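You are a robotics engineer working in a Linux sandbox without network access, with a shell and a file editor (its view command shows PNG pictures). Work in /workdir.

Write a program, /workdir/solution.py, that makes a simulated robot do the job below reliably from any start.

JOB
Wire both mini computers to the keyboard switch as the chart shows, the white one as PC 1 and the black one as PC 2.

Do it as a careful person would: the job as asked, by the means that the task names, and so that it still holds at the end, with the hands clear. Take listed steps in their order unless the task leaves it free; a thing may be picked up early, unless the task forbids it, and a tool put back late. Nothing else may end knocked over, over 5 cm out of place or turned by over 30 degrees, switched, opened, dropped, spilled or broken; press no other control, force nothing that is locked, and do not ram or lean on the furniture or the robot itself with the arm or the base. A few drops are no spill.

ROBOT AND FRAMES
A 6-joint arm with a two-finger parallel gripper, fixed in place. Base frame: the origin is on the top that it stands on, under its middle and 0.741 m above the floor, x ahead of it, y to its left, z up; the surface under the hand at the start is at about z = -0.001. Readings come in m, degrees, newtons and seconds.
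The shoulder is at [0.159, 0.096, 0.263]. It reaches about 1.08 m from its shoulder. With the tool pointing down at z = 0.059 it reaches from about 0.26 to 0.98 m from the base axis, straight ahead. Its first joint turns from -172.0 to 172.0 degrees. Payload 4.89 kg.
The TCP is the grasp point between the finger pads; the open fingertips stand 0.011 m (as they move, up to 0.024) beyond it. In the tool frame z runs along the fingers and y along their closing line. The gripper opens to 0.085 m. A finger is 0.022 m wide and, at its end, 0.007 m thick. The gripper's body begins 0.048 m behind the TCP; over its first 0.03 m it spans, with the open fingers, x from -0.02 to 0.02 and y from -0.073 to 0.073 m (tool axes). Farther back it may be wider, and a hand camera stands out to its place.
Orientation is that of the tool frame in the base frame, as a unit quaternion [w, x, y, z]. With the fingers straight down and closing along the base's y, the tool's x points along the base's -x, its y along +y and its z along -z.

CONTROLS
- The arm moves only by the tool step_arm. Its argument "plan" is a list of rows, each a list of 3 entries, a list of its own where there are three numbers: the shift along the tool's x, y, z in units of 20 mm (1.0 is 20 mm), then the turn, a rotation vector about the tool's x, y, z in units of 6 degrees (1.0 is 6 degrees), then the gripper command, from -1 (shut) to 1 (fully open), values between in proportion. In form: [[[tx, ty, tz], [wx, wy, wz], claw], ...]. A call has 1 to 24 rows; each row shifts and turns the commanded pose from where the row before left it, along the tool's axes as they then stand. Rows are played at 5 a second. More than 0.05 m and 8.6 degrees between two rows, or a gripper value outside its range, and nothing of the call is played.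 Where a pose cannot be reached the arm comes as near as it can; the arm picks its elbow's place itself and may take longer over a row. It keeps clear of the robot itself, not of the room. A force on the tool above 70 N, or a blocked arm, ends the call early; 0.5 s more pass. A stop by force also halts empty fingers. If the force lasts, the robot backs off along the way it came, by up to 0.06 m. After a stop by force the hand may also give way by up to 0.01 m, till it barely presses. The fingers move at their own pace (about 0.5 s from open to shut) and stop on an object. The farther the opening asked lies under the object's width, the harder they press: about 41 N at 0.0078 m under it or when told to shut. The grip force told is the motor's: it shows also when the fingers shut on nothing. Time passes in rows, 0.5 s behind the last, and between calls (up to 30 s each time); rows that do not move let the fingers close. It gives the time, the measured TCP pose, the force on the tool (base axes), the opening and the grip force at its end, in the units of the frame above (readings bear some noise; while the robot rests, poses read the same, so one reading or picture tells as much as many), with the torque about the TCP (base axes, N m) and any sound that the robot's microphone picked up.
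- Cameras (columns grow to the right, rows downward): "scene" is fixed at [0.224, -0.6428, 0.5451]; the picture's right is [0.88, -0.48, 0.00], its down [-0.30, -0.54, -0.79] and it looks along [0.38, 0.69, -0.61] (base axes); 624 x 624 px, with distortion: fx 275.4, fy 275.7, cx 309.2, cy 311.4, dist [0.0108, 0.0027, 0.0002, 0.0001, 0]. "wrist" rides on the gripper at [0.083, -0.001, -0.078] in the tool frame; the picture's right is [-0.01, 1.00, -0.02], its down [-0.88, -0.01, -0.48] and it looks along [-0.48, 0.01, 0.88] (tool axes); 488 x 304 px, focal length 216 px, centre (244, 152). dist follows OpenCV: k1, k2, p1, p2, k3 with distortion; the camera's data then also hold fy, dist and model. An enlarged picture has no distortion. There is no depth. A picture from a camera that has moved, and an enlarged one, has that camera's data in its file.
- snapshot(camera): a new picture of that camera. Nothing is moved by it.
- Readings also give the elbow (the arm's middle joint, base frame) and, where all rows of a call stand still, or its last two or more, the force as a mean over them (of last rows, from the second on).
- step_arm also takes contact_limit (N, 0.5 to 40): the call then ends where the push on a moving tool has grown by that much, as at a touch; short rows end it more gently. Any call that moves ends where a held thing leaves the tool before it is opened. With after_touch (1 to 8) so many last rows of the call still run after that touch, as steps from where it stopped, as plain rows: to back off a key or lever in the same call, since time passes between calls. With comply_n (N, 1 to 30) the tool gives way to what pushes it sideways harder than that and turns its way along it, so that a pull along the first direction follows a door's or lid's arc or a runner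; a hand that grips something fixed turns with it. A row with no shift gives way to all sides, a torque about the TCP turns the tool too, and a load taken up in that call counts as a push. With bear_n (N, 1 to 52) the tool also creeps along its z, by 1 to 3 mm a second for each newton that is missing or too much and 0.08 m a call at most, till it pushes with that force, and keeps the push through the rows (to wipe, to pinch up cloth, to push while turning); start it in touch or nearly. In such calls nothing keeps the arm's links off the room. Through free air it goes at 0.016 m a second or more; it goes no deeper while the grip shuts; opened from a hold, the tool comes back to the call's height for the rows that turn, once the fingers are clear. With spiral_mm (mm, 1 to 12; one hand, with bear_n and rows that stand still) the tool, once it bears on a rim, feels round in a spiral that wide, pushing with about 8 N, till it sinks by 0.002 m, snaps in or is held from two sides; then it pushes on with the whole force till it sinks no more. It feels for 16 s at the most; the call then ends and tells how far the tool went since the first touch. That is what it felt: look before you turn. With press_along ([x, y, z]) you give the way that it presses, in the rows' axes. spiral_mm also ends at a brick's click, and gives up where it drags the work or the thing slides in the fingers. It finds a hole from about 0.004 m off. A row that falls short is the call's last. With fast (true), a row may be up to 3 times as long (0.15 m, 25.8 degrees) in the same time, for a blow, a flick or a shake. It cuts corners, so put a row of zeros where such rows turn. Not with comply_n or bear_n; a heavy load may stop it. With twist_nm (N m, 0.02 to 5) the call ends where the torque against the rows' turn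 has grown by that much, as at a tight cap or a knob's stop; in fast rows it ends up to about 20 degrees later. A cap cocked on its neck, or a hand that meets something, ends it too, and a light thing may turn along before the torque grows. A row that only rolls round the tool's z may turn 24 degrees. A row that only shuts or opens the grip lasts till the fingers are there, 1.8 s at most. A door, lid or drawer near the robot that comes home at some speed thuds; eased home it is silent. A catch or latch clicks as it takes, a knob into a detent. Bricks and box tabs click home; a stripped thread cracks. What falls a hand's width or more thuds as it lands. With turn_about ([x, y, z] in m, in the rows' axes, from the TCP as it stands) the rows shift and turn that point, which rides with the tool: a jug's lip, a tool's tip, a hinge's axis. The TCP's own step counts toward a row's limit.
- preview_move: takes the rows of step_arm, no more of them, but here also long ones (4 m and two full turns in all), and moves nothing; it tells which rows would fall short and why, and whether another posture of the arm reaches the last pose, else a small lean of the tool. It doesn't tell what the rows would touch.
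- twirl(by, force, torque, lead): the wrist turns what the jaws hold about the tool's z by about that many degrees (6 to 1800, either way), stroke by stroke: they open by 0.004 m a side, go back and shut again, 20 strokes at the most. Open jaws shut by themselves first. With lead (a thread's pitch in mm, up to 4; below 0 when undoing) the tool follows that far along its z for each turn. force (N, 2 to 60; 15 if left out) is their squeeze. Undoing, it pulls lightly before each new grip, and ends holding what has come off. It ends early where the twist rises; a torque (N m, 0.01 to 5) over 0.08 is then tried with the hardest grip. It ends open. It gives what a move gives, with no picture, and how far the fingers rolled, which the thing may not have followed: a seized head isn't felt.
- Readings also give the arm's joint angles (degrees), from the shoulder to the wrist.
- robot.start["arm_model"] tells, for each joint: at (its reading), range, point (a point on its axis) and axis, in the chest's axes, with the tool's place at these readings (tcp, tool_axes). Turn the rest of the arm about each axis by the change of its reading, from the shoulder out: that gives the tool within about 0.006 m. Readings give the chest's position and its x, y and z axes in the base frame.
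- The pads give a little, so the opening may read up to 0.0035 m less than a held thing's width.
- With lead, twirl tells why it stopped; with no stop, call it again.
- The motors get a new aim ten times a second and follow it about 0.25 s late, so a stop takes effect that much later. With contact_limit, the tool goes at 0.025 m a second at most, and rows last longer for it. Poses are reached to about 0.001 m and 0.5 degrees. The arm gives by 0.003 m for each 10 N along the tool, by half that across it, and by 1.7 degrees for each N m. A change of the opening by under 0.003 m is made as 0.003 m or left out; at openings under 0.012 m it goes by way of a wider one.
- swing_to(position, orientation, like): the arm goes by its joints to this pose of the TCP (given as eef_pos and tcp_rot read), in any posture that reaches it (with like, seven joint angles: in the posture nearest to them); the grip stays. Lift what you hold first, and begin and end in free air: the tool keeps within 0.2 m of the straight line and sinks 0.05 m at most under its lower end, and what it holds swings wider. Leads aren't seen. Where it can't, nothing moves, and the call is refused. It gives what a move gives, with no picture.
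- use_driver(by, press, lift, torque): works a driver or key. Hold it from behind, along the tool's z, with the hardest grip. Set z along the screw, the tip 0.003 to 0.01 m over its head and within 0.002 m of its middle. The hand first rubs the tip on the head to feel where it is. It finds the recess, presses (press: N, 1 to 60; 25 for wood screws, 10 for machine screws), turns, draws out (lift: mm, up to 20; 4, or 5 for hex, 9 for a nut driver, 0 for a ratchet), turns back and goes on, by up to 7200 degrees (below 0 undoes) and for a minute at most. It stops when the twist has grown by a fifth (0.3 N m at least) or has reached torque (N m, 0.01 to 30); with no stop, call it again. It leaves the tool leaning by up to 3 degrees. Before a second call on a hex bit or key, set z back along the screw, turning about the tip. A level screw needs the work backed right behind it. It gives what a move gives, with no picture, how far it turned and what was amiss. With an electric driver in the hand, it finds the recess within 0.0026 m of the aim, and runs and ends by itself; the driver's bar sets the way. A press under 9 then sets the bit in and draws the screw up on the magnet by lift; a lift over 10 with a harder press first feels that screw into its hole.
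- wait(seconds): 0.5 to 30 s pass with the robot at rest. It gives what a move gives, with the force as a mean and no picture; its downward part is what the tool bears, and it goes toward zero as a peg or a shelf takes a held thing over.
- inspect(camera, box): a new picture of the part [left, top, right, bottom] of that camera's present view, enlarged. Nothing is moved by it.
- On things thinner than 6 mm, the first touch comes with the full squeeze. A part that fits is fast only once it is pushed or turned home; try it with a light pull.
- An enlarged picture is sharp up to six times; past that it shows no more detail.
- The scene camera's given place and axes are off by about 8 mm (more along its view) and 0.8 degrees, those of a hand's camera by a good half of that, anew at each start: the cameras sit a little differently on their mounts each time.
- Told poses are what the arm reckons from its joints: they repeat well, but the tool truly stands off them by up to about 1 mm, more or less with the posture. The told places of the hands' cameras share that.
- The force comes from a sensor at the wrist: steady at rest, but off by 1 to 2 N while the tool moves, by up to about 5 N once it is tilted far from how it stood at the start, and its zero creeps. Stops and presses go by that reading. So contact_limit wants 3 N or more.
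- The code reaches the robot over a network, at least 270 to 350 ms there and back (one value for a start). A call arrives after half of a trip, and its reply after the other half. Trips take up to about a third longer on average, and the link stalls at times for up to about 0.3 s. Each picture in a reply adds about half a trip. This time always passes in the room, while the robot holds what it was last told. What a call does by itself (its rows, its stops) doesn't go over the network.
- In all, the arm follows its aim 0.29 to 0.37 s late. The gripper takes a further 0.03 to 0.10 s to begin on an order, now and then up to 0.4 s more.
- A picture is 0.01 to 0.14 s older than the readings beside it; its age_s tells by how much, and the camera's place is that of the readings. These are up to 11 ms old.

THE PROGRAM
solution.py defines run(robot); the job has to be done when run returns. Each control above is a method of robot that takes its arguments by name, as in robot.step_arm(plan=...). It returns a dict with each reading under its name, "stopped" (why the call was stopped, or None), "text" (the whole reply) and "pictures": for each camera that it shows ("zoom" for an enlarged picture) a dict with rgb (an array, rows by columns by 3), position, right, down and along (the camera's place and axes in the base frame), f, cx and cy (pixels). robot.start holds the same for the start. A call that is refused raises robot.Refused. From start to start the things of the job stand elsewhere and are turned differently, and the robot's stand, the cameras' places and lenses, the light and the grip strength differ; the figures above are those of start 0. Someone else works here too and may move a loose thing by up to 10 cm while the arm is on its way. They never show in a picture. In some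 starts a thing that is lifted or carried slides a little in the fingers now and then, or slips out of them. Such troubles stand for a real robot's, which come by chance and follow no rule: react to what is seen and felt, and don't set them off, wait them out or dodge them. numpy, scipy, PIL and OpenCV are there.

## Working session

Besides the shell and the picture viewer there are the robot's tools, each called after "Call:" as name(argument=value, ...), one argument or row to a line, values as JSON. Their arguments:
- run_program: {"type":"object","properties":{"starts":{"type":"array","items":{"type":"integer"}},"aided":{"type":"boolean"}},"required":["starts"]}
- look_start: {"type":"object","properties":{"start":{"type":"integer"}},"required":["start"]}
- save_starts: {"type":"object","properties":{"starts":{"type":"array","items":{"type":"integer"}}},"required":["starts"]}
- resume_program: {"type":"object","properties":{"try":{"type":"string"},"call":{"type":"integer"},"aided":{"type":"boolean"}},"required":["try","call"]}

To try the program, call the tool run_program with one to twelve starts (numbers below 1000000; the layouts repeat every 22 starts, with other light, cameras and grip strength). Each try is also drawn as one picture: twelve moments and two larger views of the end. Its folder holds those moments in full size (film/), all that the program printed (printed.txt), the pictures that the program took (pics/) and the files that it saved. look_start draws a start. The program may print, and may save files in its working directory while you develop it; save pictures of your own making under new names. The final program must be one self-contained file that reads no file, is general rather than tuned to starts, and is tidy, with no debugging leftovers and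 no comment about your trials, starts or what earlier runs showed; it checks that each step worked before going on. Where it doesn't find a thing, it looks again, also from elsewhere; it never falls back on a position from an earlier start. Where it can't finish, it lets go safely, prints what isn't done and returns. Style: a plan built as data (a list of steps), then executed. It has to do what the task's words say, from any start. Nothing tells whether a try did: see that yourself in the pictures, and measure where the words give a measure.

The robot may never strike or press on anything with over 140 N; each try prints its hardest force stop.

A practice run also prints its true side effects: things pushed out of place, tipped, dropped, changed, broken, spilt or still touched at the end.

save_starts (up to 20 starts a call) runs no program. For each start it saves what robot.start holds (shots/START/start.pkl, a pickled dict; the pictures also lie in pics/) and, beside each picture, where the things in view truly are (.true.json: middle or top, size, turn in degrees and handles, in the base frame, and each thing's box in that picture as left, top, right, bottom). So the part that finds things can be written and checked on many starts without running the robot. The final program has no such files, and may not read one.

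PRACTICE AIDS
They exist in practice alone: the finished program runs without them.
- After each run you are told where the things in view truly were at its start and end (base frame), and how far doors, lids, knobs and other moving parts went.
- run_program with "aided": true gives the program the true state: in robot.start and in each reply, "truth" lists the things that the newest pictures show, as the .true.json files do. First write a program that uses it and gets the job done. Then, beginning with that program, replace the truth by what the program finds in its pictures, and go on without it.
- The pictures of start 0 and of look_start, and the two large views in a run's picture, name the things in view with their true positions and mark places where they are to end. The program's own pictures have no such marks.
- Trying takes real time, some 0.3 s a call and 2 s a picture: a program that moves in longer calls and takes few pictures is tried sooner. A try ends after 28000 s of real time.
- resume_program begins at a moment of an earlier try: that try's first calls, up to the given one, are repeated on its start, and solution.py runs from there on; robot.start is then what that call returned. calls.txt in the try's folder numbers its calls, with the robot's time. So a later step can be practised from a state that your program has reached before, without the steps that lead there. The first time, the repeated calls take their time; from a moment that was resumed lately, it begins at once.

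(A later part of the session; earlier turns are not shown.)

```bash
        inward, gap = socket.pose.axes[:, 0], TONGUE + 0.001
        holds = (pushing_hold(plug, roll, lean)
                 for roll in (0, 10, -10, 20, -20, 30, -30) for lean in (25, 32, 40, 50))
        hold = next((hold for hold in holds if self.reaches_socket(socket, hold)), None)
        if hold is None:
            raise Failed("the back of the plug cannot be reached")
        behind = (plug.pose @ hold).shifted(-inward * gap)
        arm.grip(0.02)
        arm.travel(behind.shifted(UP * 0.025))
        self.move(behind, 0.005, contact_limit=SNAG_FORCE)
        arm.grip(0.009)
        self.tare()
        self.push(plug.pose @ hold, inward, gap, HOME_FORCE)
        arm.slide(arm.aim.shifted(-inward * 0.003), 0.002)
        self.release(0.02)
        return arm.snapped()

    def put_down(self, goal):
        """Lays what is held down at a pose, or short of it if the cord allows no more."""
        arm = self.arm
        arm.follow(arm.route(goal.shifted(UP * ABOVE_CORDS), 0.02) or [], contact_limit=SNAG_FORCE)
        arm.slide(arm.aim.shifted(UP * (goal.place - arm.aim.place)[2]), 0.004, contact_limit=4)
        self.release(arm.opening + 0.012)


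# ------------------------------------------------------------------ layout

CONNECTIONS = ({"the white computer", "PC 1"}, {"the black computer", "PC 2"})
LEAD_AREA = ((-0.5, -0.38, 0.005), (0.55, 0.04, 0.005))
OVERVIEWS = ((0.02, 0, 0.55), (-0.1, 15, 0.55), (0.15, -12, 0.55), (0.02, 25, 0.6))
LEAST_VISIBLE_ROLL = 7
HANGING_STEPS = 14


class Layout:
    """Finds the leads, and keeps track of which plugs are in their sockets."""

    def __init__(self, arm, camera, bench):
        self.arm, self.camera, self.bench = arm, camera, bench
        self.partner = {a: b for a, b in itertools.permutations(bench.sockets, 2)
                        if a.colour == b.colour and {a.device, b.device} in CONNECTIONS}
        self.seated = {}
        self.home = set()
        self.loose = []
        self.overview = None

    def note_seated(self, socket):
        plug = self.seated[socket] = Plug.seated(self.bench, socket)
        self.arm.obstacles[socket] = (plug.pose, -plug.size / 2 - (SLEEVE, 0, 0), plug.size / 2)

    def note_empty(self, socket):
        self.seated.pop(socket, None)
        self.arm.obstacles.pop(socket, None)
        self.home.discard(socket)

    def gap_at(self, socket):
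        """How far the plug in a socket stands off the front, or None if there is none."""
        plug = Plug.seated(self.bench, socket)
        for swing, slant in ((0, 8), (25, 25)):
            self.camera.face(plug.pose.place, self.bench.inward + swing, slant, 0.24)
            view = self.camera.picture(plug.surroundings(0.015))
            pose, share = fit_plug([view], plug, (0, 1, 5), but_the_front)
            log('gap', np.round(plug.pose.into(pose.place) / MM, 1)[:2], round(share, 2), dev_truth(plug.pose))  #DEV
            if share > 0.5:
                return -plug.pose.into(pose.place)[0]
        return None

    def may_pair(self, plug, mate):
        if plug.socket and (mate.socket or self.partner[plug.socket] in self.seated):
            return self.partner[plug.socket] is mate.socket
        return True

    def survey(self):
        """Finds all eight plugs and their cords, looking from elsewhere if need be."""
        bench = self.bench
        halves = [box_corners((left, -0.35, 0), (right, 0.02, 0))
                  for left, right in ((LEAD_AREA[0][0], 0.05), (0, LEAD_AREA[1][0]))]
        missing, self.loose = list(PLUG_BODIES), []
        for along, slant, distance in OVERVIEWS:
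            self.camera.face(bench.frame.out((along, -0.16, 0)), bench.inward, slant, distance)
            self.arm.grip(FULL_OPENING)
            views = [self.camera.picture(bench.frame.out(half)) for half in halves]
            overview = self.overview = TableMap(bench, views, LEAD_AREA, 1.5 * MM)
            for socket, plug in list(self.seated.items()):
                if not overview.shows(plug) and self.gap_at(socket) is None:
                    self.note_empty(socket)
            for colour in list(missing):
                seated = [plug for plug in self.seated.values() if plug.colour == colour]
                loose = overview.loose_plugs(colour, seated)[:4 - len(seated)]
                if len(seated + loose) == 4:
                    overview.pair_up(seated + loose, self.may_pair)
                    self.loose += loose
                    missing.remove(colour)
                dev_survey(self, seated + loose)  #DEV
            if not missing:
                break
        self.overview.mark_tongues(self.loose)

    def plug_for(self, socket):
        """The far end of the lead in the partner socket; else, of the free lead on the
        socket's side, the end that leaves its loop uncrossed.  None if it was not found."""
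        partner = self.partner[socket]
        plugs = [plug for plug in self.loose if plug.colour == socket.colour
                 and plug.mate.socket is (partner if partner in self.seated else None)]
        if len(plugs) < 2:
            return next(iter(plugs), None)
        right = self.bench.frame.axes[:, 0]
        side = self.bench.frame.into(socket.pose.place)[0]
        plug = max(plugs, key=lambda plug: side * (plug.pose.place + plug.mate.pose.place) @ right)
        anticlockwise = np.cross(plug.cord, np.roll(plug.cord, -1, axis=0))[:, 2].sum() > 0
        on_left = (partner.pose.place - socket.pose.place) @ right > 0
        return plug if anticlockwise == on_left else plug.mate

    def disturbance(self, plug, socket):
        """How much the other loose plugs would be swept or covered if one went to a socket."""
        home = Plug.seated(self.bench, socket)
        before, after = loop_between(plug, plug.mate), loop_between(home, plug.mate)
        swept = np.linspace(before, after, 8)[1:, 8:24].reshape(-1, 3)

        def nearness(other, points, radius):
            return max(1 - np.linalg.norm((points - other.pose.place)[:, :2], axis=1).min() / radius, 0)

        return sum(3 * nearness(other, after[:16], 0.045) + nearness(other, swept, 0.03)
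                   + 3 * nearness(other, np.array([home.pose.place, home.tail]), 0.07)
                   for other in self.loose if other is not plug)

    def view_from_above(self, place, heading, aside=0):
        """A picture of the table about a place, and the map of it."""
        bench = self.bench
        heading = bench.inward + np.clip(wrap(heading - bench.inward), -60, 60)
        self.camera.face(place + aside, heading, 0, 0.2, sight=24)
        view = self.camera.picture(Pose(place, level_axes(heading)).out(strips(-0.045, 0.045, 0.04, 0.04)))
        middle = np.append(bench.frame.into(place)[:2], 0.002)
        return view, TableMap(bench, [view], (middle - (0.06, 0.06, 0), middle + (0.06, 0.06, 0)), MM)

    def look_closely(self, plug):
        """Measures a loose plug's place and tilt from beside and above; gives the map about it."""
        place = plug.pose.place
        right, inward, _ = self.bench.frame.axes.T
        aside = toward(plug.pose.heading + 90) * 0.13
        aside *= np.sign(aside @ (right * np.sign(0.2 - self.bench.frame.into(place)[0]) - 8 * inward))
        (side, side_map), (top, closeup) = (self.view_from_above(place, plug.pose.heading, shift)
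                                            for shift in (aside, 0))
        closeup.mark_hanging(side_map)
        closeup.mark_tongues(other for other in self.loose if other is not plug)
        seen = next((seen for seen in closeup.loose_plugs(plug.colour, self.seated.values())
                     if np.linalg.norm(seen.pose.place - place) < 0.014), None)
        if seen is None:
            raise Failed("the plug has been moved")
        plug.size = seen.size
        plug.pose, _ = fit_plug([top], seen, (0, 1, 5))
        tilted, share = fit_plug([side, top], plug, range(6))
        dev_close(self, plug, seen, tilted, share, closeup)  #DEV
        if abs(turn_between(plug.pose.axes, tilted.axes)[0]) < LEAST_VISIBLE_ROLL:
            tilted, share = fit_plug([side, top], plug, (0, 1, 2, 4, 5))
        if share > 0.6 and (tilted.axes[2, 2] < np.cos(np.radians(2))
                            or tilted.place[2] > plug.pose.place[2] + 1.5 * MM):
            plug.pose = tilted
        return closeup


# ------------------------------------------------------------------ wiring

WORK_AREA = ((-0.32, -0.26, -1), (0.42, -0.06, 1))
OVER_CORDS = 0.005
SLACK = 0.06


class Wiring:
    """Carries out the steps of the plan."""

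    def __init__(self, arm, camera, bench):
        self.arm, self.bench = arm, bench
        self.hand = Hand(arm, camera, bench)
        self.layout = Layout(arm, camera, bench)
        self.picked_at = []
        self.moved_at = []

    def grasp_for(self, plug, socket, closeup):
        """Tool pose and opening that take a plug as it lies so that it can go into a socket."""
        if plug.pose.axes[2, 2] < np.cos(np.radians(18)) or closeup.covers(plug):
            return None
        for opening in closeup.openings(plug.pose, plug.size[1]):
            for lean in self.hand.leans_for(socket):
                goal = tip_pose(plug.pose, lean, opening, self.bench.table)
                if self.hand.reaches(goal, opening) and (
                        plug.on_edge or self.hand.reaches_socket(socket, plug.pose.inverse() @ goal)):
                    self.dev = 'L%d g%.1f' % (lean, (opening - plug.size[1]) * 500)  #DEV
                    return goal, opening
        return None

    def hindrance(self, socket):
        """Low for a socket that is best served next: its plug lies free, its cord will lie on
        no other plug, or it needs the room that later plugs will take."""
        plug = self.layout.plug_for(socket)
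        if plug is None:
            return 0 if socket in self.layout.seated else 20
        if not self.hand.holds_for(socket):
            return -5
        blocked = self.grasp_for(plug, socket, self.layout.overview) is None
        depth = -self.bench.frame.into(plug.pose.place)[1]
        return self.layout.disturbance(plug, socket) + 0.7 * blocked + depth

    def suits(self, spot, plug, holds):
        """Whether a plug could lie at a pose and be taken from there with one of the holds."""
        return (box_distance(self.bench.frame.into(spot.place), *WORK_AREA) < 0
                and not (plug.mate.socket
                         and np.linalg.norm(spot.place - plug.mate.tail) > CORD_LENGTH - SLACK)
                and any(self.hand.reaches((spot @ hold).shifted(-UP * 2 * MM), 0.04) for hold in holds))

    def free_spots(self, plug, socket):
        """Poses on the open table for a plug, the roomiest and nearest first."""
        overview, holds = self.layout.overview, self.hand.holds_for(socket)
        room, spots = overview.room_for(plug), []
        for back, aside in itertools.product(np.arange(0.07, 0.25, 0.015), np.arange(-0.3, 0.3, 0.015)):
            place = np.append(socket.pose.out((-back, aside, 0))[:2], self.bench.table + plug.size[2] / 2)
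            spot = Pose(place, socket.pose.axes)
            body, *cord = overview.read(room, spot.out([(-0.02 * i, 0, 0) for i in range(5)]))
            way = np.linalg.norm(place - plug.pose.place) + np.linalg.norm(place - socket.pose.place)
            spots.append((0.05 * way - min(body, 0.035) - 0.5 * min(*cord, 0.012), spot))
        spots.sort(key=lambda pair: pair[0])
        return (spot for _, spot in spots if self.suits(spot, plug, holds))

    def set_aside(self, plug, socket, hold):
        """Lays the held plug on the open table, from a tilt if it has to tip over."""
        rolls = (45, -45) if plug.on_edge else (0, 25, -25)
        goals = (spot @ Pose(UP * (0.007 if roll else 0.0015), turn([roll, 0, 0])) @ hold
                 for spot in self.free_spots(plug, socket) for roll in rolls)
        beneath = self.arm.aim.shifted(-UP * ABOVE_CORDS)
        goal = next((goal for goal in goals if self.hand.reaches(goal, self.arm.opening + 0.012)), beneath)
        log('aside', np.round(self.bench.frame.into(goal.place)[:2], 3), 'beneath' * (goal is beneath))  #DEV
        self.hand.put_down(goal)

    def handles(self, plug, closeup):
        """Places at which a lead can be gripped to move its plug, from the plug outward.  Each
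        is its distance along the lead, its frame, the openings that fit and the fingers' level."""
        table, overview = self.bench.table, self.layout.overview
        level = Pose(plug.pose.place, level_axes(plug.pose.heading))
        behind = plug.size[0] / 2 + FINGER_HALF_WIDTH + 0.002
        if not closeup.covers(plug):
            yield 0, level, closeup.openings(level, plug.size[1], closeup.high), table + OVER_CORDS
            sleeve = level.shifted(-level.axes[:, 0] * behind)
            yield behind, sleeve, closeup.cord_openings(sleeve, plug.colour), table
        for index in range(2, int(0.6 * len(plug.cord))):
            frame = Pose(plug.cord[index], level_axes(heading_of(plug.cord[index - 1] - plug.cord[index + 1])))
            yield behind + index * CORD_STEP, frame, overview.cord_openings(frame, plug.colour), table

    def drag_ends(self, plug, socket, along, frame):
        """Where a point of the cord could be drawn to so that the plug follows into the open."""
        overview, holds = self.layout.overview, self.hand.holds_for(socket)
        hanging = [point for seated in self.layout.seated.values() if seated.cord is not None
                   for point in seated.cord[:HANGING_STEPS]]
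        room, ends = overview.room_for(plug), []
        for swing, way in itertools.product(range(-60, 61, 20), (0.03, 0.05, 0.07, 0.1, 0.13)):
            axes = level_axes(heading_of(plug.pose.place - frame.place) + swing)
            spot = Pose(plug.pose.place - axes[:, 0] * way, axes)
            end = Pose(np.append(spot.out((-along, 0, 0))[:2], frame.place[2]), axes)
            path = np.linspace(frame.place, end.place, 10)
            crosses = any(np.linalg.norm(path - point, axis=1).min() < 0.01 for point in hanging)
            cost = (0.06 * way + 5e-5 * abs(swing) + 0.015 * crosses
                    - min(overview.read(room, [spot.place])[0], 0.035))
            taut = plug.mate.socket and np.linalg.norm(end.place - plug.mate.tail) > CORD_LENGTH - along - SLACK / 2
            if not taut and self.bench.frame.into(end.place)[1] > LEAD_AREA[0][1]:
                ends.append((cost, spot, end))
        ends.sort(key=lambda option: option[0])
        return (end for _, spot, end in ends if self.suits(spot, plug, holds))

    def lead_grips(self, plug, socket, closeup):
        """Ways to move a plug that have not been tried: the handle's distance along the lead and
        its frame, the tool in that frame, the opening, and where the frame is to be drawn to."""
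        for along, frame, openings, level in self.handles(plug, closeup):
            for opening, lean, facing in itertools.product(openings, (0, 15), (0, 180)):
                goal = tip_pose(frame @ Pose(axes=level_axes(facing)), lean, opening, level)
                if is_near(frame.place, self.moved_at, 0.012) or not self.hand.reaches(goal, opening):
                    continue
                grip = frame.inverse() @ goal
                ends = [frame @ Pose((-along, 0, 0))] if along < 0.035 else self.drag_ends(plug, socket, along, frame)
                end = next((end for end in ends if self.hand.reaches(end @ grip, opening)), None)
                if end is not None:
                    yield along, frame, grip, opening, end

    def free_up(self, plug, socket, closeup):
        """Moves a plug that cannot be taken as it lies to the open table."""
        hand, arm = self.hand, self.arm
        for along, frame, grip, opening, end in self.lead_grips(plug, socket, closeup):
            self.moved_at.append(frame.place)
            by_cord = along > 0.035
            log('free up', round(along, 3), np.round(self.bench.frame.into([frame.place, end.place])[:, :2].ravel(), 3))  #DEV
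            if by_cord:
                _, around = self.layout.view_from_above(frame.place, (frame @ grip).heading)
                frame = around.centred_on_cord(frame, plug.colour)
                opening = next(iter(around.cord_openings(frame, plug.colour)), None)
                if opening is None:
                    continue
            hand.grip_at(frame @ grip, opening, to_table=along > 0)
            if arm.opening < MM:
                raise Failed("the fingers missed the lead")
            hand.move((frame @ grip).shifted(UP * 0.012), 0.005)
            arm.slide((end @ grip).shifted(UP * 0.012), contact_limit=SNAG_FORCE)
            if by_cord:
                arm.slide(arm.aim.shifted(-UP * 0.009), 0.004, contact_limit=4)
                return hand.release(0.018)
            arm.slide(arm.aim.shifted(UP * (ABOVE_CORDS - 0.012)), contact_limit=SNAG_FORCE)
            return self.set_aside(plug, socket, grip.shifted((-along, 0, 0)))
        self.picked_at.clear()
        self.moved_at.clear()
        raise Failed("the plug cannot be freed")

    def fetch(self, socket, first):
        """Ends with the right plug for a socket in the hand, held so that it can go into first."""
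        for _ in range(4):
            plug = self.layout.plug_for(socket)
            if plug is None:
                raise Failed("its plug was not found")
            closeup = self.layout.look_closely(plug)
            grasp = self.grasp_for(plug, first, closeup)
            if grasp is None or is_near(plug.pose.place, self.picked_at, 0.003):
                self.free_up(plug, first, closeup)
            else:
                log('grasp', self.dev)  #DEV
                self.picked_at.append(plug.pose.place)
                self.hand.pick(plug, *grasp)
                self.picked_at.pop()
                if not plug.on_edge:
                    return plug
                self.set_aside(plug, first, self.hand.hold)
            self.layout.survey()
        raise Failed("the plug could not be brought into the open")

    def way_round(self, socket):
        """For a socket that the upright hand cannot reach: a free socket in which the plug
        can be taken anew, and the rolled hold for that."""
        spare = [other for other in self.bench.sockets if other.colour == socket.colour
                 and other not in self.layout.seated and self.hand.holds_for(other)]
        spare.sort(key=lambda other: np.linalg.norm(other.pose.place - socket.pose.place))
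        for other, lean, side in itertools.product(spare, LEANS[1:], (1, -1)):
            hold = diagonal_hold(Plug.seated(self.bench, socket), side, lean)
            if self.hand.reaches_socket(socket, hold) and self.hand.reaches_socket(other, hold):
                return other, hold
        raise Failed("the hand cannot reach the socket")

    def connect(self, socket):
        """Step: brings the right plug into a socket."""
        hand, layout = self.hand, self.layout
        if socket not in layout.seated:
            first, hold = (socket, None) if hand.holds_for(socket) else self.way_round(socket)
            plug = self.fetch(socket, first)
            try:
                snapped = hand.insert(first)
                if hold is not None:
                    hand.take_from(first, hold)
                    snapped = hand.insert(socket)
            except Failed:
                if hand.plug is not None and self.arm.opening > MM:
                    self.set_aside(plug, first, hand.hold)
                raise
            layout.note_seated(socket)
            if snapped:
                layout.home.add(socket)
        self.confirm(socket)

    def confirm(self, socket):
        """Step: makes sure that the plug in a socket is fully home."""
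        layout = self.layout
        gap = layout.gap_at(socket)
        if gap is not None and gap < 0.0015 and socket in layout.home:
            return
        layout.note_empty(socket)
        if gap is None:
            raise Failed("the socket is empty")
        try:
            snapped = self.hand.press_home(socket)
        finally:
            layout.note_seated(socket)
        gap = layout.gap_at(socket)
        if gap is None or gap > (0.0015 if snapped else 0.0008):
            raise Failed("the plug is not fully home")
        layout.home.add(socket)

    def let_go(self):
        """Eases the hand off whatever it is at, lays down what it holds and lifts it clear."""
        arm = self.arm
        arm.slide(arm.pose)
        if self.hand.plug is not None and arm.opening > MM:
            arm.slide(arm.aim.shifted(-UP * ABOVE_CORDS), 0.004, contact_limit=4)
        self.hand.release(max(arm.opening + 0.008, 0.02))


# -------------------------------------------------------------------- plan

TRIES = {"connect": 6, "confirm": 1}
ROUNDS = 3


@dataclass(eq=False)
class Step:
    action: str
    socket: Socket
    failures: int = 0


def build_plan(layout):
    """A plug for each socket that has none yet, then a last check of them all."""
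    sockets = layout.bench.sockets
    return ([Step("connect", socket) for socket in sockets if socket not in layout.home]
            + [Step("confirm", socket) for socket in sockets])


def next_step(plan, wiring):
    """The plugs may go in in any order, so the way that the leads now lie decides it."""
    connections = [step for step in plan if step.action == "connect"]
    if not connections:
        return plan[0]
    wiring.layout.survey()
    log('order', ' '.join('%d:%.2f' % (wiring.bench.sockets.index(step.socket), wiring.hindrance(step.socket)) for step in connections))  #DEV
    return min(connections, key=lambda step: wiring.hindrance(step.socket) + 0.1 * step.failures ** 2)


def execute(plan, wiring):
    while plan:
        step = next_step(plan, wiring)
        try:
            log('==', step.action, step.socket)  #DEV
            getattr(wiring, step.action)(step.socket)
        except Failed as reason:
            print(f"{step.socket}: {reason}")
            log('!!', reason)  #DEV
            wiring.let_go()
            step.failures += 1
            if step.failures < TRIES[step.action]:
                continue
        plan.remove(step)


def run(robot):
    arm = Arm(robot)
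    camera = HandCamera(robot, arm)
    try:
        bench = find_switch(robot, arm, camera)
        BenchSurvey(arm, camera, bench).run()
    except Failed as reason:
        print(f"Not done: nothing is wired, as {reason}.")
        return
    dev_bench(bench, camera)  #DEV
    wiring = Wiring(arm, camera, bench)
    for _ in range(ROUNDS):
        try:
            execute(build_plan(wiring.layout), wiring)
        except Failed as reason:
            print(f"The leads could not be looked at: {reason}")
        wiring.let_go()
        left_open = [str(socket) for socket in bench.sockets if socket not in wiring.layout.home]
        if not left_open:
            dev_end(wiring)  #DEV
            print("Done: all eight plugs are home.")
            return
    dev_end(wiring)  #DEV
    print(f"Not done: {', '.join(left_open)}.")
E
python3 - <<'E'
from ed import *
sub('p1_base.py','''    place: np.ndarray
    axes: np.ndarray
''','''    place: np.ndarray = field(default_factory=lambda: np.zeros(3))
    axes: np.ndarray = field(default_factory=lambda: np.eye(3))
''')
sub('p1_base.py','''@dataclass(eq=False)
class Pose''','''def is_near(place, places, distance):
    return any(np.linalg.norm(place - other) < distance for other in places)


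@dataclass(eq=False)
class Pose''')
sub('p2_arm.py','np.array(reply["force"])','np.array(reply.get("mean force") or reply["force"])')
sub('p2_arm.py','''            reply = self.robot.step_arm(plan=self.rows(part), **options)
''','''            try:
                reply = self.robot.step_arm(plan=self.rows(part), **options)
            except self.robot.Refused as reason:
                raise Failed(f"a move was refused ({reason})") from reason
''')
sub('p2_arm.py','def travel(self, goal, step=0.035):','def travel(self, goal, step=0.035, **options):')
sub('p2_arm.py','if not self.follow(poses) or','if not self.follow(poses, **options) or')
sub('p5_leads.py','''CORD_STEP = 0.008
''','''CORD_STEP = 0.008
FINGER_GAPS = (0.006, 0.004, 0.0025)
''')
sub('p5_leads.py','''def lead_tint(''','''def loop_between(first, second):
    """The rough course of a slack cord between two plugs."""
    part = np.linspace(0, 1, 32)[:, None]
    guides = (first.tail, first.pose.out((-0.24, 0, 0)), second.pose.out((-0.2, 0, 0)), second.tail)
    return sum(special.comb(3, i) * part ** i * (1 - part) ** (3 - i) * guide
               for i, guide in enumerate(guides))


def lead_tint(''')
sub('p5_leads.py','''"""The leads' colours, laid flat from pictures taken at one viewpoint."""''','''"""The leads, laid flat from pictures taken at one viewpoint.  Its layers show each colour
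    (solid, faint), all that is in a finger's way (taken) and what stands above a cord (high)."""''')
sub('p5_leads.py','bench.frame.out((low + high) / 2 * (1, 1, 0) + UP * 5 * MM)','bench.frame.out((low + high) / 2)')
sub('p5_leads.py','''        self.bulky = cv2.morphologyEx(self.taken, cv2.MORPH_OPEN, disc)
''','''        self.high = cv2.morphologyEx(self.taken, cv2.MORPH_OPEN, disc)
        self.hanging = np.zeros_like(self.taken)
''')
between('p5_leads.py','    def room_for(','    def flattened(','''    def cells(self, points):
        return np.int32(np.round(self.frame.into(points)[:, :2] / self.pitch))

    def mark_tongues(self, plugs):
        for plug, layer in itertools.product(plugs, (self.taken, self.high)):
            end = plug.size[0] / 2
            tongue = plug.pose.out(strips(end, end + TONGUE, 0, 0.007))
            cv2.fillConvexPoly(layer, cv2.convexHull(self.cells(tongue)), 1)

    def mark_hanging(self, other):
        """What lies elsewhere in the map from another viewpoint is not on the table."""
        moved = self.taken * (1 - cv2.dilate(other.taken, np.ones((3, 3))))
        self.hanging = cv2.morphologyEx(moved, cv2.MORPH_OPEN, np.ones((2, 2)))
        self.high = np.maximum(self.high, self.hanging)

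    def shows(self, plug):
        top = plug.pose.out(strips(-0.012, 0, 0, 0.005))
        return self.read(self.solid[plug.colour], self.flattened(top)).mean() > 0.5

    def other_colour_at(self, points, colour):
        return any(self.read(layer, points).max() > 0.5
                   for other, layer in self.solid.items() if other != colour)

    def covers(self, plug):
        """Whether a cord runs over a plug, so that it would come between the fingers."""
        end, side = plug.size[:2] / 2
        ahead = plug.pose.out(strips(end + 0.003, end + 0.006, 0, side + 0.001))
        return (self.other_colour_at(plug.pose.out(strips(-end, end, 0, side - 0.001)), plug.colour)
                or self.read(self.hanging, ahead).max() > 0.9)

    def openings(self, frame, width, layer=None):
        """The openings, widest first, at which the fingers fit beside a thing."""
        layer = self.taken if layer is None else layer
        grounds = {width + 2 * gap: strips(-0.012, 0.012, width / 2 + 0.003,
                                           width / 2 + gap + FINGER_THICKNESS + MM) for gap in FINGER_GAPS}
        return [opening for opening, ground in grounds.items()
                if self.read(layer, frame.out(ground)).max() < 0.9]

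    def cord_openings(self, frame, colour):
        crossed = self.other_colour_at(frame.out(strips(-0.012, 0.012, 0, 0.007)), colour)
        return [] if crossed else self.openings(frame, 0.008)

    def centred_on_cord(self, frame, colour):
        line = strips(-0.012, 0.012, 0, 0.001)
        frames = [frame @ Pose((0, shift * MM, 0)) for shift in sorted(range(-8, 9), key=abs)]
        return max(frames, key=lambda frame: self.read(self.solid[colour], frame.out(line)).mean().round(1))

    def room_for(self, plug):
        """A layer of distances to the leads, but for the plug and the cord that moves with it."""
        taken = self.taken.copy()
        for points, width in ((plug.surroundings(0), 0.02), (plug.cord[:12], 0.009)):
            cv2.polylines(taken, [self.cells(points)], False, 0, round(width / self.pitch))
        return ndimage.distance_transform_edt(taken == 0) * self.pitch

''')
sub('p5_leads.py','''        for plug in seated:
            places = places[np.linalg.norm(places - self.flattened(plug.pose.place), axis=1) > 0.02]
''','''        for plug in seated:
            if plug.colour == colour:
                places = places[np.linalg.norm(places - self.flattened(plug.pose.place), axis=1) > 0.02]
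''')
sub('p5_leads.py','''def fit_plug(views, plug, freedom, back_only=False):
    """Fits a plug's outline to views by the chosen ones of its x, y, z, roll, pitch and yaw.
''','''def beside_sleeve(points):
    return (points[:, 0] <= points[:, 0].min()) & (np.abs(points[:, 1]) > 4 * MM)


def but_the_front(points):
    return points[:, 0] < points[:, 0].max()


def fit_plug(views, plug, freedom, part=None):
    """Fits a plug's outline, or a part of it, by the chosen ones of x, y, z, roll, pitch and yaw.
''')
sub('p5_leads.py','''            beside_sleeve = (points[:, 0] <= corners[0, 0]) & (np.abs(points[:, 1]) > 4 * MM)
            parts.append((offsets / np.sum(normals ** 2, axis=1))[beside_sleeve | (not back_only)])
''','''            offsets /= np.sum(normals ** 2, axis=1)
            parts.append(offsets[part(points)] if part else offsets)
''')
sub('shim.py','def dev_close(w,plug,seen,tilted,share):\n','def dev_close(w,plug,seen,tilted,share,m):\n    cv2.imwrite("close%03d.png"%(len(SPY.log)-1),np.uint8(np.dstack([m.taken,m.high,m.hanging])*255)[::-1])\n    if m.covers(plug): log("covered")\n')
sub('shim.py','''    for c in PLUG_BODIES: w.survey(c)
    log('END',len(w.home))''','''    w.layout.survey()
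    log('END',len(w.layout.home))''')
sub('brief.sh',"elif k in('lean','grip','survey','bench'): pass","elif k=='grasp': line+=' '+r\n        elif k in('lean','grip','survey','bench','order'): pass")
sub('brief.sh',"if k=='==': print(line)","if k=='==' and r.startswith('confirm'): line+=' |'\n        elif k=='==': print(line)")
sub('brief.sh',"line+=' G'+re.sub(r' y\\S+','',r)","line+=' G'+r.split()[0].strip('[]')+('' if float(r.split()[2])>0.7 else '?'+r.split()[2])+('(%s)'%r.split()[3][2:] if len(r.split())>3 else '')")
E
./mk.sh; sed -i 's/^LIMIT=2000/LIMIT=1500/' ../solution.py
cat > q.py <<'E'
from off import *
import sol,time
sol.log=lambda *a:print(*a); sol.dev_survey=lambda *a:None
def offline(run,i):
    b,log,V,arm,w=rig(run); L=w.layout
    it=iter([V(i),V(i+1)]); L.camera.face=lambda *a,**k:None; L.camera.picture=lambda *a:next(it); arm.grip=lambda *a:None
    t=time.time(); L.survey(); t1=time.time()
    print(run,' '.join('%d:%.2f'%(k,w.hindrance(s)) for k,s in enumerate(b.sockets)),round(t1-t,1),round(time.time()-t1,1))
    s=b.sockets[2]; p=L.plug_for(s); t=time.time()
    for g in itertools.islice(w.lead_grips(p,s,L.overview),0,40,13): print('  ',round(g[0],3),b.frame.into([g[1].place,g[4].place]).ravel())
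    print(time.time()-t)
for run in ('015_start0','015_start1','015_start2'): offline(run,64)
offline('015_start8',66)
E
python3 q.py
```

```text
1810 ../solution.py
015_start0 0:-5.00 1:5.61 2:3.14 3:0.03 4:0.02 5:3.91 6:0.03 7:0.11 3.3 0.3
   0 [-0.1535 -0.1775  0.0056 -0.1535 -0.1775  0.0056]
   0.027 [-0.1604 -0.2036  0.0056 -0.1673 -0.2298  0.0056]
   0.043 [-0.1623 -0.2166  0.005  -0.1695 -0.2488  0.005 ]
   0.051 [-0.1655 -0.2239  0.005  -0.1738 -0.2559  0.005 ]
0.8543515205383301
015_start1 0:0.11 1:1.81 2:7.02 3:0.04 4:0.11 5:2.25 6:2.36 7:5.35 3.2 0.3
   0 [-0.1595 -0.0875  0.0056 -0.1595 -0.0875  0.0056]
   0.067 [-0.1378 -0.1474  0.005   0.0108 -0.1864  0.005 ]
   0.075 [-0.134  -0.1544  0.005   0.0195 -0.1872  0.005 ]
   0.083 [-0.1301 -0.1614  0.005   0.028  -0.1884  0.005 ]
1.3830130100250244
015_start2 0:0.86 1:1.54 2:2.78 3:4.08 4:1.00 5:1.30 6:3.96 7:0.26 3.6 0.3
   0 [-0.209  -0.1835  0.0057 -0.209  -0.1835  0.0057]
   0.027 [-0.2273 -0.2037  0.0057 -0.2457 -0.2239  0.0057]
   0.043 [-0.2357 -0.2139  0.005  -0.2574 -0.2386  0.005 ]
   0.051 [-0.2405 -0.2204  0.005  -0.2617 -0.2454  0.005 ]
0.8540570735931396
015_start8 0:2.38 1:0.21 2:7.73 3:0.05 4:0.06 5:5.46 6:2.77 7:0.11 3.8 0.4
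   0 [-0.2285 -0.1475  0.0059 -0.2285 -0.1475  0.0059]
   0.044 [-0.2164 -0.1863  0.005  -0.2328 -0.2412  0.005 ]
   0.052 [-0.2167 -0.1943  0.005  -0.2035 -0.2461  0.005 ]
   0.06 [-0.2178 -0.2022  0.005  -0.2455 -0.2559  0.005 ]
1.7616798877716064
```

Call:
run_program(
  starts=[1,3,4,5,6,7,8,9],
  aided=true,
)

```text
start 1: the program ran to its end; ended at 839 s after 444 calls; force stops 0; side effects: none; picture: runs/016_start1/film.png
truly, at the start (base frame, m): red video lead middle [0.456, 0.037, 0.001]; red video plug middle [0.334, 0.058, 0.004], turned 63.0 degrees; red video plug middle [0.366, 0.122, 0.005], turned 64.0 degrees; blue usb lead middle [0.426, 0.105, 0.002]; blue usb plug middle [0.346, 0.205, 0.003], turned 31.0 degrees; blue usb plug middle [0.391, 0.209, 0.003], turned 27.0 degrees; red video lead middle [0.636, 0.207, 0.001]; red video plug middle [0.564, 0.28, 0.004], turned 19.0 degrees; red video plug middle [0.571, 0.318, 0.004], turned 60.0 degrees; blue usb lead middle [0.721, 0.332, 0.001]; blue usb plug middle [0.624, 0.446, 0.003], turned 32.0 degrees; blue usb plug middle [0.749, 0.436, 0.003], turned 25.0 degrees; wiring chart middle [0.255, 0.463, 0.131], turned 49.0 degrees
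truly, at the end (base frame, m): red video lead middle [0.391, 0.097, 0.018]; red video plug middle [0.244, 0.106, 0.036], turned 45.0 degrees; red video plug middle [0.375, 0.236, 0.036], turned 45.0 degrees; blue usb lead middle [0.417, 0.124, 0.015]; blue usb plug middle [0.275, 0.138, 0.035], turned 45.0 degrees; blue usb plug middle [0.405, 0.267, 0.036], turned 45.0 degrees; red video lead middle [0.583, 0.29, 0.016]; red video plug middle [0.447, 0.308, 0.036], turned 45.0 degrees; red video plug middle [0.576, 0.438, 0.036], turned 45.0 degrees; blue usb lead middle [0.618, 0.325, 0.018]; blue usb plug middle [0.477, 0.339, 0.036], turned 45.0 degrees; blue usb plug middle [0.607, 0.471, 0.036], turned 45.0 degrees
Done: all eight plugs are home.
real 797 cpu 44

start 3: the program ran to its end; ended at 321 s after 176 calls; force stops 0; side effects: none; picture: runs/016_start3/film.png
truly, at the start (base frame, m): red video lead middle [0.277, 0.302, -0.005]; red video plug middle [0.184, 0.2, -0.002], turned 126.0 degrees; red video plug middle [0.15, 0.342, -0.002], turned 88.0 degrees; blue usb lead middle [0.298, 0.452, -0.005]; blue usb plug middle [0.18, 0.396, -0.003], turned 94.0 degrees; blue usb plug middle [0.185, 0.501, -0.003], turned 97.0 degrees; red video lead middle [0.219, 0.686, -0.005]; red video plug middle [0.16, 0.592, -0.002], turned 133.0 degrees; red video plug middle [0.11, 0.617, -0.002], turned 130.0 degrees; blue usb lead middle [0.159, 0.872, -0.005]; blue usb plug middle [0.13, 0.738, -0.003], turned 161.0 degrees; blue usb plug middle [0.067, 0.807, -0.003], turned 163.0 degrees; wiring chart middle [-0.155, 0.468, 0.129], turned 93.0 degrees
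truly, at the end (base frame, m): red video lead middle [0.227, 0.261, 0.003]; red video plug middle [0.088, 0.234, 0.03], turned 91.0 degrees; red video plug middle [0.145, 0.344, -0.002], turned 74.0 degrees; blue usb lead middle [0.23, 0.343, 0.002]; blue usb plug middle [0.086, 0.278, 0.028], turned 91.0 degrees; blue usb plug middle [0.178, 0.492, -0.003], turned 45.0 degrees; red video lead middle [0.219, 0.686, -0.005]; red video plug middle [0.16, 0.592, -0.002], turned 133.0 degrees; red video plug middle [0.11, 0.617, -0.002], turned 130.0 degrees; blue usb lead middle [0.159, 0.872, -0.005]; blue usb plug middle [0.13, 0.738, -0.003], turned 161.0 degrees; blue usb plug middle [0.067, 0.807, -0.003], turned 163.0 degrees
the USB socket of the white computer: the arm did not get through
The leads could not be looked at: the arm did not get through
The leads could not be looked at: the arm did not get through
The leads could not be looked at: the arm did not get through
Traceback (most recent call last):
  File "solution.py", line 1807, in run
    try: _run(SPY)
         ~~~~^^^^^
  File "solution.py", line 1758, in run
    dev_end(wiring)  #DEV
    ~~~~~~~^^^^^^^^
  File "solution.py", line 1800, in dev_end
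    w.layout.survey()
    ~~~~~~~~~~~~~~~^^
  File "solution.py", line 1381, in survey
    self.camera.face(bench.frame.out((along, -0.16, 0)), bench.inward, slant, distance)
    ~~~~~~~~~~~~~~~~^^^^^^^^^^^^^^^^^^^^^^^^^^^^^^^^^^^^^^^^^^^^^^^^^^^^^^^^^^^^^^^^^^^
  File "solution.py", line 396, in face
    self.arm.travel(pose)
    ~~~~~~~~~~~~~~~^^^^^^
  File "solution.py", line 285, in travel
    raise Failed("the arm did not get through")
<run_path>.Failed: the arm did not get through
real 282 cpu 16

start 4: the program ran to its end; ended at 1500 s after 799 calls; force stops 0; side effects: none; picture: runs/016_start4/film.png
truly, at the start (base frame, m): red video lead middle [0.38, -0.346, 0.002]; red video plug middle [0.298, -0.227, 0.005], turned 41.0 degrees; red video plug middle [0.378, -0.258, 0.005], turned 46.0 degrees; blue usb lead middle [0.439, -0.199, 0.002]; blue usb plug middle [0.368, -0.091, 0.004], turned 27.0 degrees; blue usb plug middle [0.417, -0.09, 0.004], turned 28.0 degrees; red video lead middle [0.557, -0.211, 0.002]; red video plug middle [0.528, -0.116, 0.005], turned -31.0 degrees; red video plug middle [0.56, -0.082, 0.005], turned 10.0 degrees; blue usb lead middle [0.718, -0.138, 0.002]; blue usb plug middle [0.705, -0.035, 0.004], turned -26.0 degrees; blue usb plug middle [0.793, -0.018, 0.004], turned -22.0 degrees
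truly, at the end (base frame, m): red video lead middle [0.333, -0.166, 0.018]; red video plug middle [0.236, -0.064, 0.037], turned 5.0 degrees; red video plug middle [0.419, -0.048, 0.037], turned 5.0 degrees; blue usb lead middle [0.385, -0.161, 0.017]; blue usb plug middle [0.281, -0.059, 0.037], turned 6.0 degrees; blue usb plug middle [0.462, -0.042, 0.037], turned 5.0 degrees; red video lead middle [0.651, -0.166, 0.011]; red video plug middle [0.517, -0.108, 0.005], turned 22.0 degrees; red video plug middle [0.704, -0.02, 0.038], turned 5.0 degrees; blue usb lead middle [0.727, -0.139, 0.01]; blue usb plug middle [0.706, -0.032, 0.004], turned -11.0 degrees; blue usb plug middle [0.749, -0.014, 0.037], turned 5.0 degrees
the video socket of PC 1: the plug slid in the fingers
the video socket of PC 2: the plug did not go in
the video socket of PC 2: the plug did not go in
the video socket of PC 2: the socket is empty
the video socket of PC 2: the plug did not go in
the video socket of PC 2: the plug did not go in
the video socket of PC 2: the plug did not go in
the USB socket of PC 2: the plug has been moved
the USB socket of PC 2: the plug has been moved
the USB socket of PC 2: the plug has been moved
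the USB socket of PC 2: the plug has been moved
the USB socket of PC 2: the plug has been moved
the USB socket of PC 2: the plug has been moved
the video socket of PC 2: the socket is empty
the USB socket of PC 2: the socket is empty
dev limit
real 1332 cpu 77

start 5: the program ran to its end; ended at 577 s after 321 calls; force stops 0; side effects: none; picture: runs/016_start5/film.png
truly, at the start (base frame, m): red video lead middle [0.344, 0.037, -0.002]; red video plug middle [0.234, 0.079, 0.002], turned 19.0 degrees; red video plug middle [0.279, 0.145, 0.002], turned 59.0 degrees; blue usb lead middle [0.515, 0.252, -0.002]; blue usb plug middle [0.376, 0.217, 0.001], turned 108.0 degrees; blue usb plug middle [0.431, 0.276, 0.001], turned 131.0 degrees; red video lead middle [0.594, 0.343, -0.002]; red video plug middle [0.472, 0.366, 0.002], turned 62.0 degrees; red video plug middle [0.505, 0.43, 0.002], turned 62.0 degrees; blue usb lead middle [0.658, 0.33, -0.001]; blue usb plug middle [0.531, 0.373, 0.001], turned 63.0 degrees; blue usb plug middle [0.638, 0.464, 0.001], turned 17.0 degrees; wiring chart middle [0.188, 0.445, 0.13], turned 39.0 degrees
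truly, at the end (base frame, m): red video lead middle [0.344, 0.037, -0.002]; red video plug middle [0.234, 0.079, 0.002], turned 19.0 degrees; red video plug middle [0.279, 0.145, 0.002], turned 59.0 degrees; blue usb lead middle [0.459, 0.184, 0.007]; blue usb plug middle [0.379, 0.214, 0.001], turned 43.0 degrees; blue usb plug middle [0.363, 0.297, 0.035], turned 44.0 degrees; red video lead middle [0.553, 0.322, 0.015]; red video plug middle [0.409, 0.339, 0.035], turned 44.0 degrees; red video plug middle [0.539, 0.464, 0.035], turned 44.0 degrees; blue usb lead middle [0.585, 0.354, 0.016]; blue usb plug middle [0.441, 0.371, 0.035], turned 44.0 degrees; blue usb plug middle [0.572, 0.497, 0.035], turned 44.0 degrees
the video socket of the black computer: something lay under a finger
the video socket of the white computer: the arm did not get through
The leads could not be looked at: the arm did not get through
The leads could not be looked at: the arm did not get through
The leads could not be looked at: the arm did not get through
Traceback (most recent call last):
  File "solution.py", line 1807, in run
    try: _run(SPY)
         ~~~~^^^^^
  File "solution.py", line 1758, in run
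    dev_end(wiring)  #DEV
    ~~~~~~~^^^^^^^^
  File "solution.py", line 1800, in dev_end
    w.layout.survey()
    ~~~~~~~~~~~~~~~^^
  File "solution.py", line 1381, in survey
    self.camera.face(bench.frame.out((along, -0.16, 0)), bench.inward, slant, distance)
    ~~~~~~~~~~~~~~~~^^^^^^^^^^^^^^^^^^^^^^^^^^^^^^^^^^^^^^^^^^^^^^^^^^^^^^^^^^^^^^^^^^^
  File "solution.py", line 396, in face
    self.arm.travel(pose)
    ~~~~~~~~~~~~~~~^^^^^^
  File "solution.py", line 285, in travel
    raise Failed("the arm did not get through")
<run_path>.Failed: the arm did not get through
real 533 cpu 47

start 6: the program ran to its end; ended at 192 s after 115 calls; force stops 0; side effects: none; picture: runs/016_start6/film.png
truly, at the start (base frame, m): red video lead middle [0.397, 0.102, -0.007]; red video plug middle [0.273, 0.107, -0.003], turned 100.0 degrees; red video plug middle [0.324, 0.211, -0.003], turned 44.0 degrees; blue usb lead middle [0.514, 0.126, -0.007]; blue usb plug middle [0.399, 0.173, -0.004], turned 51.0 degrees; blue usb plug middle [0.444, 0.229, -0.004], turned 51.0 degrees; red video lead middle [0.497, 0.196, -0.004]; red video plug middle [0.517, 0.318, -0.003], turned -28.0 degrees; red video plug middle [0.543, 0.301, -0.003], turned -14.0 degrees; blue usb lead middle [0.723, 0.479, -0.007]; blue usb plug middle [0.59, 0.452, -0.004], turned 81.0 degrees; blue usb plug middle [0.629, 0.496, -0.004], turned 124.0 degrees; wiring chart middle [0.222, 0.483, 0.133], turned 39.0 degrees
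truly, at the end (base frame, m): red video lead middle [0.321, 0.078, 0.001]; red video plug middle [0.21, 0.152, 0.03], turned 40.0 degrees; red video plug middle [0.322, 0.209, -0.003], turned 26.0 degrees; blue usb lead middle [0.514, 0.126, -0.007]; blue usb plug middle [0.399, 0.173, -0.004], turned 51.0 degrees; blue usb plug middle [0.444, 0.229, -0.004], turned 51.0 degrees; red video lead middle [0.497, 0.196, -0.004]; red video plug middle [0.517, 0.318, -0.003], turned -28.0 degrees; red video plug middle [0.543, 0.301, -0.003], turned -14.0 degrees; blue usb lead middle [0.723, 0.479, -0.007]; blue usb plug middle [0.59, 0.452, -0.004], turned 81.0 degrees; blue usb plug middle [0.629, 0.496, -0.004], turned 124.0 degrees
the video socket of the white computer: the arm did not get through
The leads could not be looked at: the arm did not get through
The leads could not be looked at: the arm did not get through
The leads could not be looked at: the arm did not get through
Traceback (most recent call last):
  File "solution.py", line 1807, in run
    try: _run(SPY)
         ~~~~^^^^^
  File "solution.py", line 1758, in run
    dev_end(wiring)  #DEV
    ~~~~~~~^^^^^^^^
  File "solution.py", line 1800, in dev_end
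    w.layout.survey()
    ~~~~~~~~~~~~~~~^^
  File "solution.py", line 1381, in survey
    self.camera.face(bench.frame.out((along, -0.16, 0)), bench.inward, slant, distance)
    ~~~~~~~~~~~~~~~~^^^^^^^^^^^^^^^^^^^^^^^^^^^^^^^^^^^^^^^^^^^^^^^^^^^^^^^^^^^^^^^^^^^
  File "solution.py", line 396, in face
    self.arm.travel(pose)
    ~~~~~~~~~~~~~~~^^^^^^
  File "solution.py", line 285, in travel
    raise Failed("the arm did not get through")
<run_path>.Failed: the arm did not get through
real 154 cpu 11

start 7: the program ran to its end; ended at 1506 s after 806 calls; force stops 1, the hardest at 70 N; side effects: none; picture: runs/016_start7/film.png
truly, at the start (base frame, m): red video lead middle [0.316, 0.325, -0.002]; red video plug middle [0.264, 0.219, 0.002], turned 163.0 degrees; red video plug middle [0.184, 0.3, 0.002], turned 107.0 degrees; blue usb lead middle [0.218, 0.392, -0.002]; blue usb plug middle [0.081, 0.37, 0.001], turned 90.0 degrees; blue usb plug middle [0.128, 0.476, 0.001], turned 67.0 degrees; red video lead middle [0.224, 0.638, -0.002]; red video plug middle [0.156, 0.576, 0.002], turned 93.0 degrees; red video plug middle [0.085, 0.6, 0.002], turned 119.0 degrees; blue usb lead middle [0.281, 0.791, -0.002]; blue usb plug middle [0.186, 0.701, 0.001], turned 110.0 degrees; blue usb plug middle [0.164, 0.78, 0.001], turned 115.0 degrees
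truly, at the end (base frame, m): red video lead middle [0.264, 0.252, -0.002]; blue usb lead middle [0.205, 0.403, 0.006]; blue usb plug middle [0.094, 0.451, 0.034], turned 92.0 degrees; red video lead middle [0.229, 0.586, -0.002]; red video plug middle [0.147, 0.514, 0.002], turned 94.0 degrees; red video plug middle [0.085, 0.598, 0.002], turned 100.0 degrees; blue usb lead middle [0.225, 0.764, 0.007]; blue usb plug middle [0.169, 0.681, 0.001], turned 109.0 degrees; blue usb plug middle [0.083, 0.74, 0.035], turned 92.0 degrees; wiring chart middle [-0.146, 0.562, 0.123], turned 90.0 degrees
the video socket of PC 2: the plug did not go in
the video socket of PC 2: the plug did not go in
the video socket of the white computer: the plug did not go in
the video socket of PC 2: the plug did not go in
the video socket of the white computer: the plug did not go in
the video socket of the white computer: the plug did not go in
the video socket of PC 2: the plug did not go in
the video socket of PC 1: the plug did not go in
the video socket of the white computer: the plug did not go in
the video socket of PC 1: the plug did not go in
the video socket of the white computer: the plug did not go in
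dev limit
real 1496 cpu 81

start 8: the program ran to its end; ended at 805 s after 445 calls; force stops 0; side effects: none; picture: runs/016_start8/film.png
truly, at the start (base frame, m): red video lead middle [0.409, 0.106, -0.003]; red video plug middle [0.277, 0.121, 0.0], turned 66.0 degrees; red video plug middle [0.336, 0.191, 0.0], turned 102.0 degrees; blue usb lead middle [0.377, 0.426, -0.003]; blue usb plug middle [0.331, 0.33, -0.001], turned 156.0 degrees; blue usb plug middle [0.263, 0.352, -0.001], turned 130.0 degrees; red video lead middle [0.384, 0.532, -0.003]; red video plug middle [0.28, 0.476, 0.0], turned 102.0 degrees; red video plug middle [0.256, 0.536, 0.0], turned 102.0 degrees; blue usb lead middle [0.47, 0.672, -0.003]; blue usb plug middle [0.354, 0.623, -0.001], turned 82.0 degrees; blue usb plug middle [0.354, 0.683, -0.001], turned 109.0 degrees; wiring chart middle [-0.006, 0.534, 0.126], turned 88.0 degrees
truly, at the end (base frame, m): red video lead middle [0.32, 0.243, 0.015]; red video plug middle [0.201, 0.177, 0.035], turned 83.0 degrees; red video plug middle [0.223, 0.357, 0.034], turned 83.0 degrees; blue usb lead middle [0.327, 0.296, 0.012]; blue usb plug middle [0.206, 0.224, 0.033], turned 84.0 degrees; blue usb plug middle [0.227, 0.403, 0.034], turned 83.0 degrees; red video lead middle [0.358, 0.539, 0.013]; red video plug middle [0.236, 0.465, 0.034], turned 83.0 degrees; red video plug middle [0.258, 0.643, 0.034], turned 83.0 degrees; blue usb lead middle [0.363, 0.593, 0.014]; blue usb plug middle [0.24, 0.51, 0.034], turned 83.0 degrees; blue usb plug middle [0.262, 0.69, 0.034], turned 83.0 degrees
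Done: all eight plugs are home.
real 755 cpu 50

start 9: the program ran to its end; ended at 758 s after 411 calls; force stops 0; side effects: none; picture: runs/016_start9/film.png
truly, at the start (base frame, m): red video lead middle [0.223, 0.327, -0.006]; red video plug middle [0.154, 0.222, -0.002], turned 120.0 degrees; red video plug middle [0.1, 0.294, -0.002], turned 129.0 degrees; blue usb lead middle [0.319, 0.397, -0.006]; blue usb plug middle [0.173, 0.419, -0.003], turned 90.0 degrees; blue usb plug middle [0.254, 0.437, -0.003], turned 96.0 degrees; red video lead middle [0.254, 0.645, -0.006]; red video plug middle [0.162, 0.573, -0.002], turned 97.0 degrees; red video plug middle [0.118, 0.664, -0.002], turned 107.0 degrees; blue usb lead middle [0.192, 0.855, -0.006]; blue usb plug middle [0.103, 0.765, -0.003], turned 126.0 degrees; blue usb plug middle [0.083, 0.815, -0.003], turned 122.0 degrees
truly, at the end (base frame, m): red video lead middle [0.224, 0.378, 0.003]; red video plug middle [0.158, 0.231, -0.002], turned 133.0 degrees; red video plug middle [0.089, 0.449, 0.031], turned 91.0 degrees; blue usb lead middle [0.2, 0.406, 0.009]; blue usb plug middle [0.092, 0.311, 0.029], turned 92.0 degrees; blue usb plug middle [0.086, 0.493, 0.03], turned 92.0 degrees; red video lead middle [0.193, 0.644, 0.01]; red video plug middle [0.085, 0.554, 0.03], turned 92.0 degrees; red video plug middle [0.079, 0.736, 0.03], turned 92.0 degrees; blue usb lead middle [0.191, 0.695, 0.011]; blue usb plug middle [0.083, 0.598, 0.03], turned 92.0 degrees; blue usb plug middle [0.076, 0.781, 0.029], turned 91.0 degrees
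the video socket of PC 1: something lay under a finger
the USB socket of the white computer: the arm did not get through
The leads could not be looked at: the arm did not get through
The leads could not be looked at: the arm did not get through
The leads could not be looked at: the arm did not get through
Traceback (most recent call last):
  File "solution.py", line 1807, in run
    try: _run(SPY)
         ~~~~^^^^^
  File "solution.py", line 1758, in run
    dev_end(wiring)  #DEV
    ~~~~~~~^^^^^^^^
  File "solution.py", line 1800, in dev_end
    w.layout.survey()
    ~~~~~~~~~~~~~~~^^
  File "solution.py", line 1381, in survey
    self.camera.face(bench.frame.out((along, -0.16, 0)), bench.inward, slant, distance)
    ~~~~~~~~~~~~~~~~^^^^^^^^^^^^^^^^^^^^^^^^^^^^^^^^^^^^^^^^^^^^^^^^^^^^^^^^^^^^^^^^^^^
  File "solution.py", line 396, in face
    self.arm.travel(pose)
    ~~~~~~~~~~~~~~~^^^^^^
  File "solution.py", line 285, in travel
    raise Failed("the arm did not get through")
<run_path>.Failed: the arm did not get through
real 725 cpu 46
```

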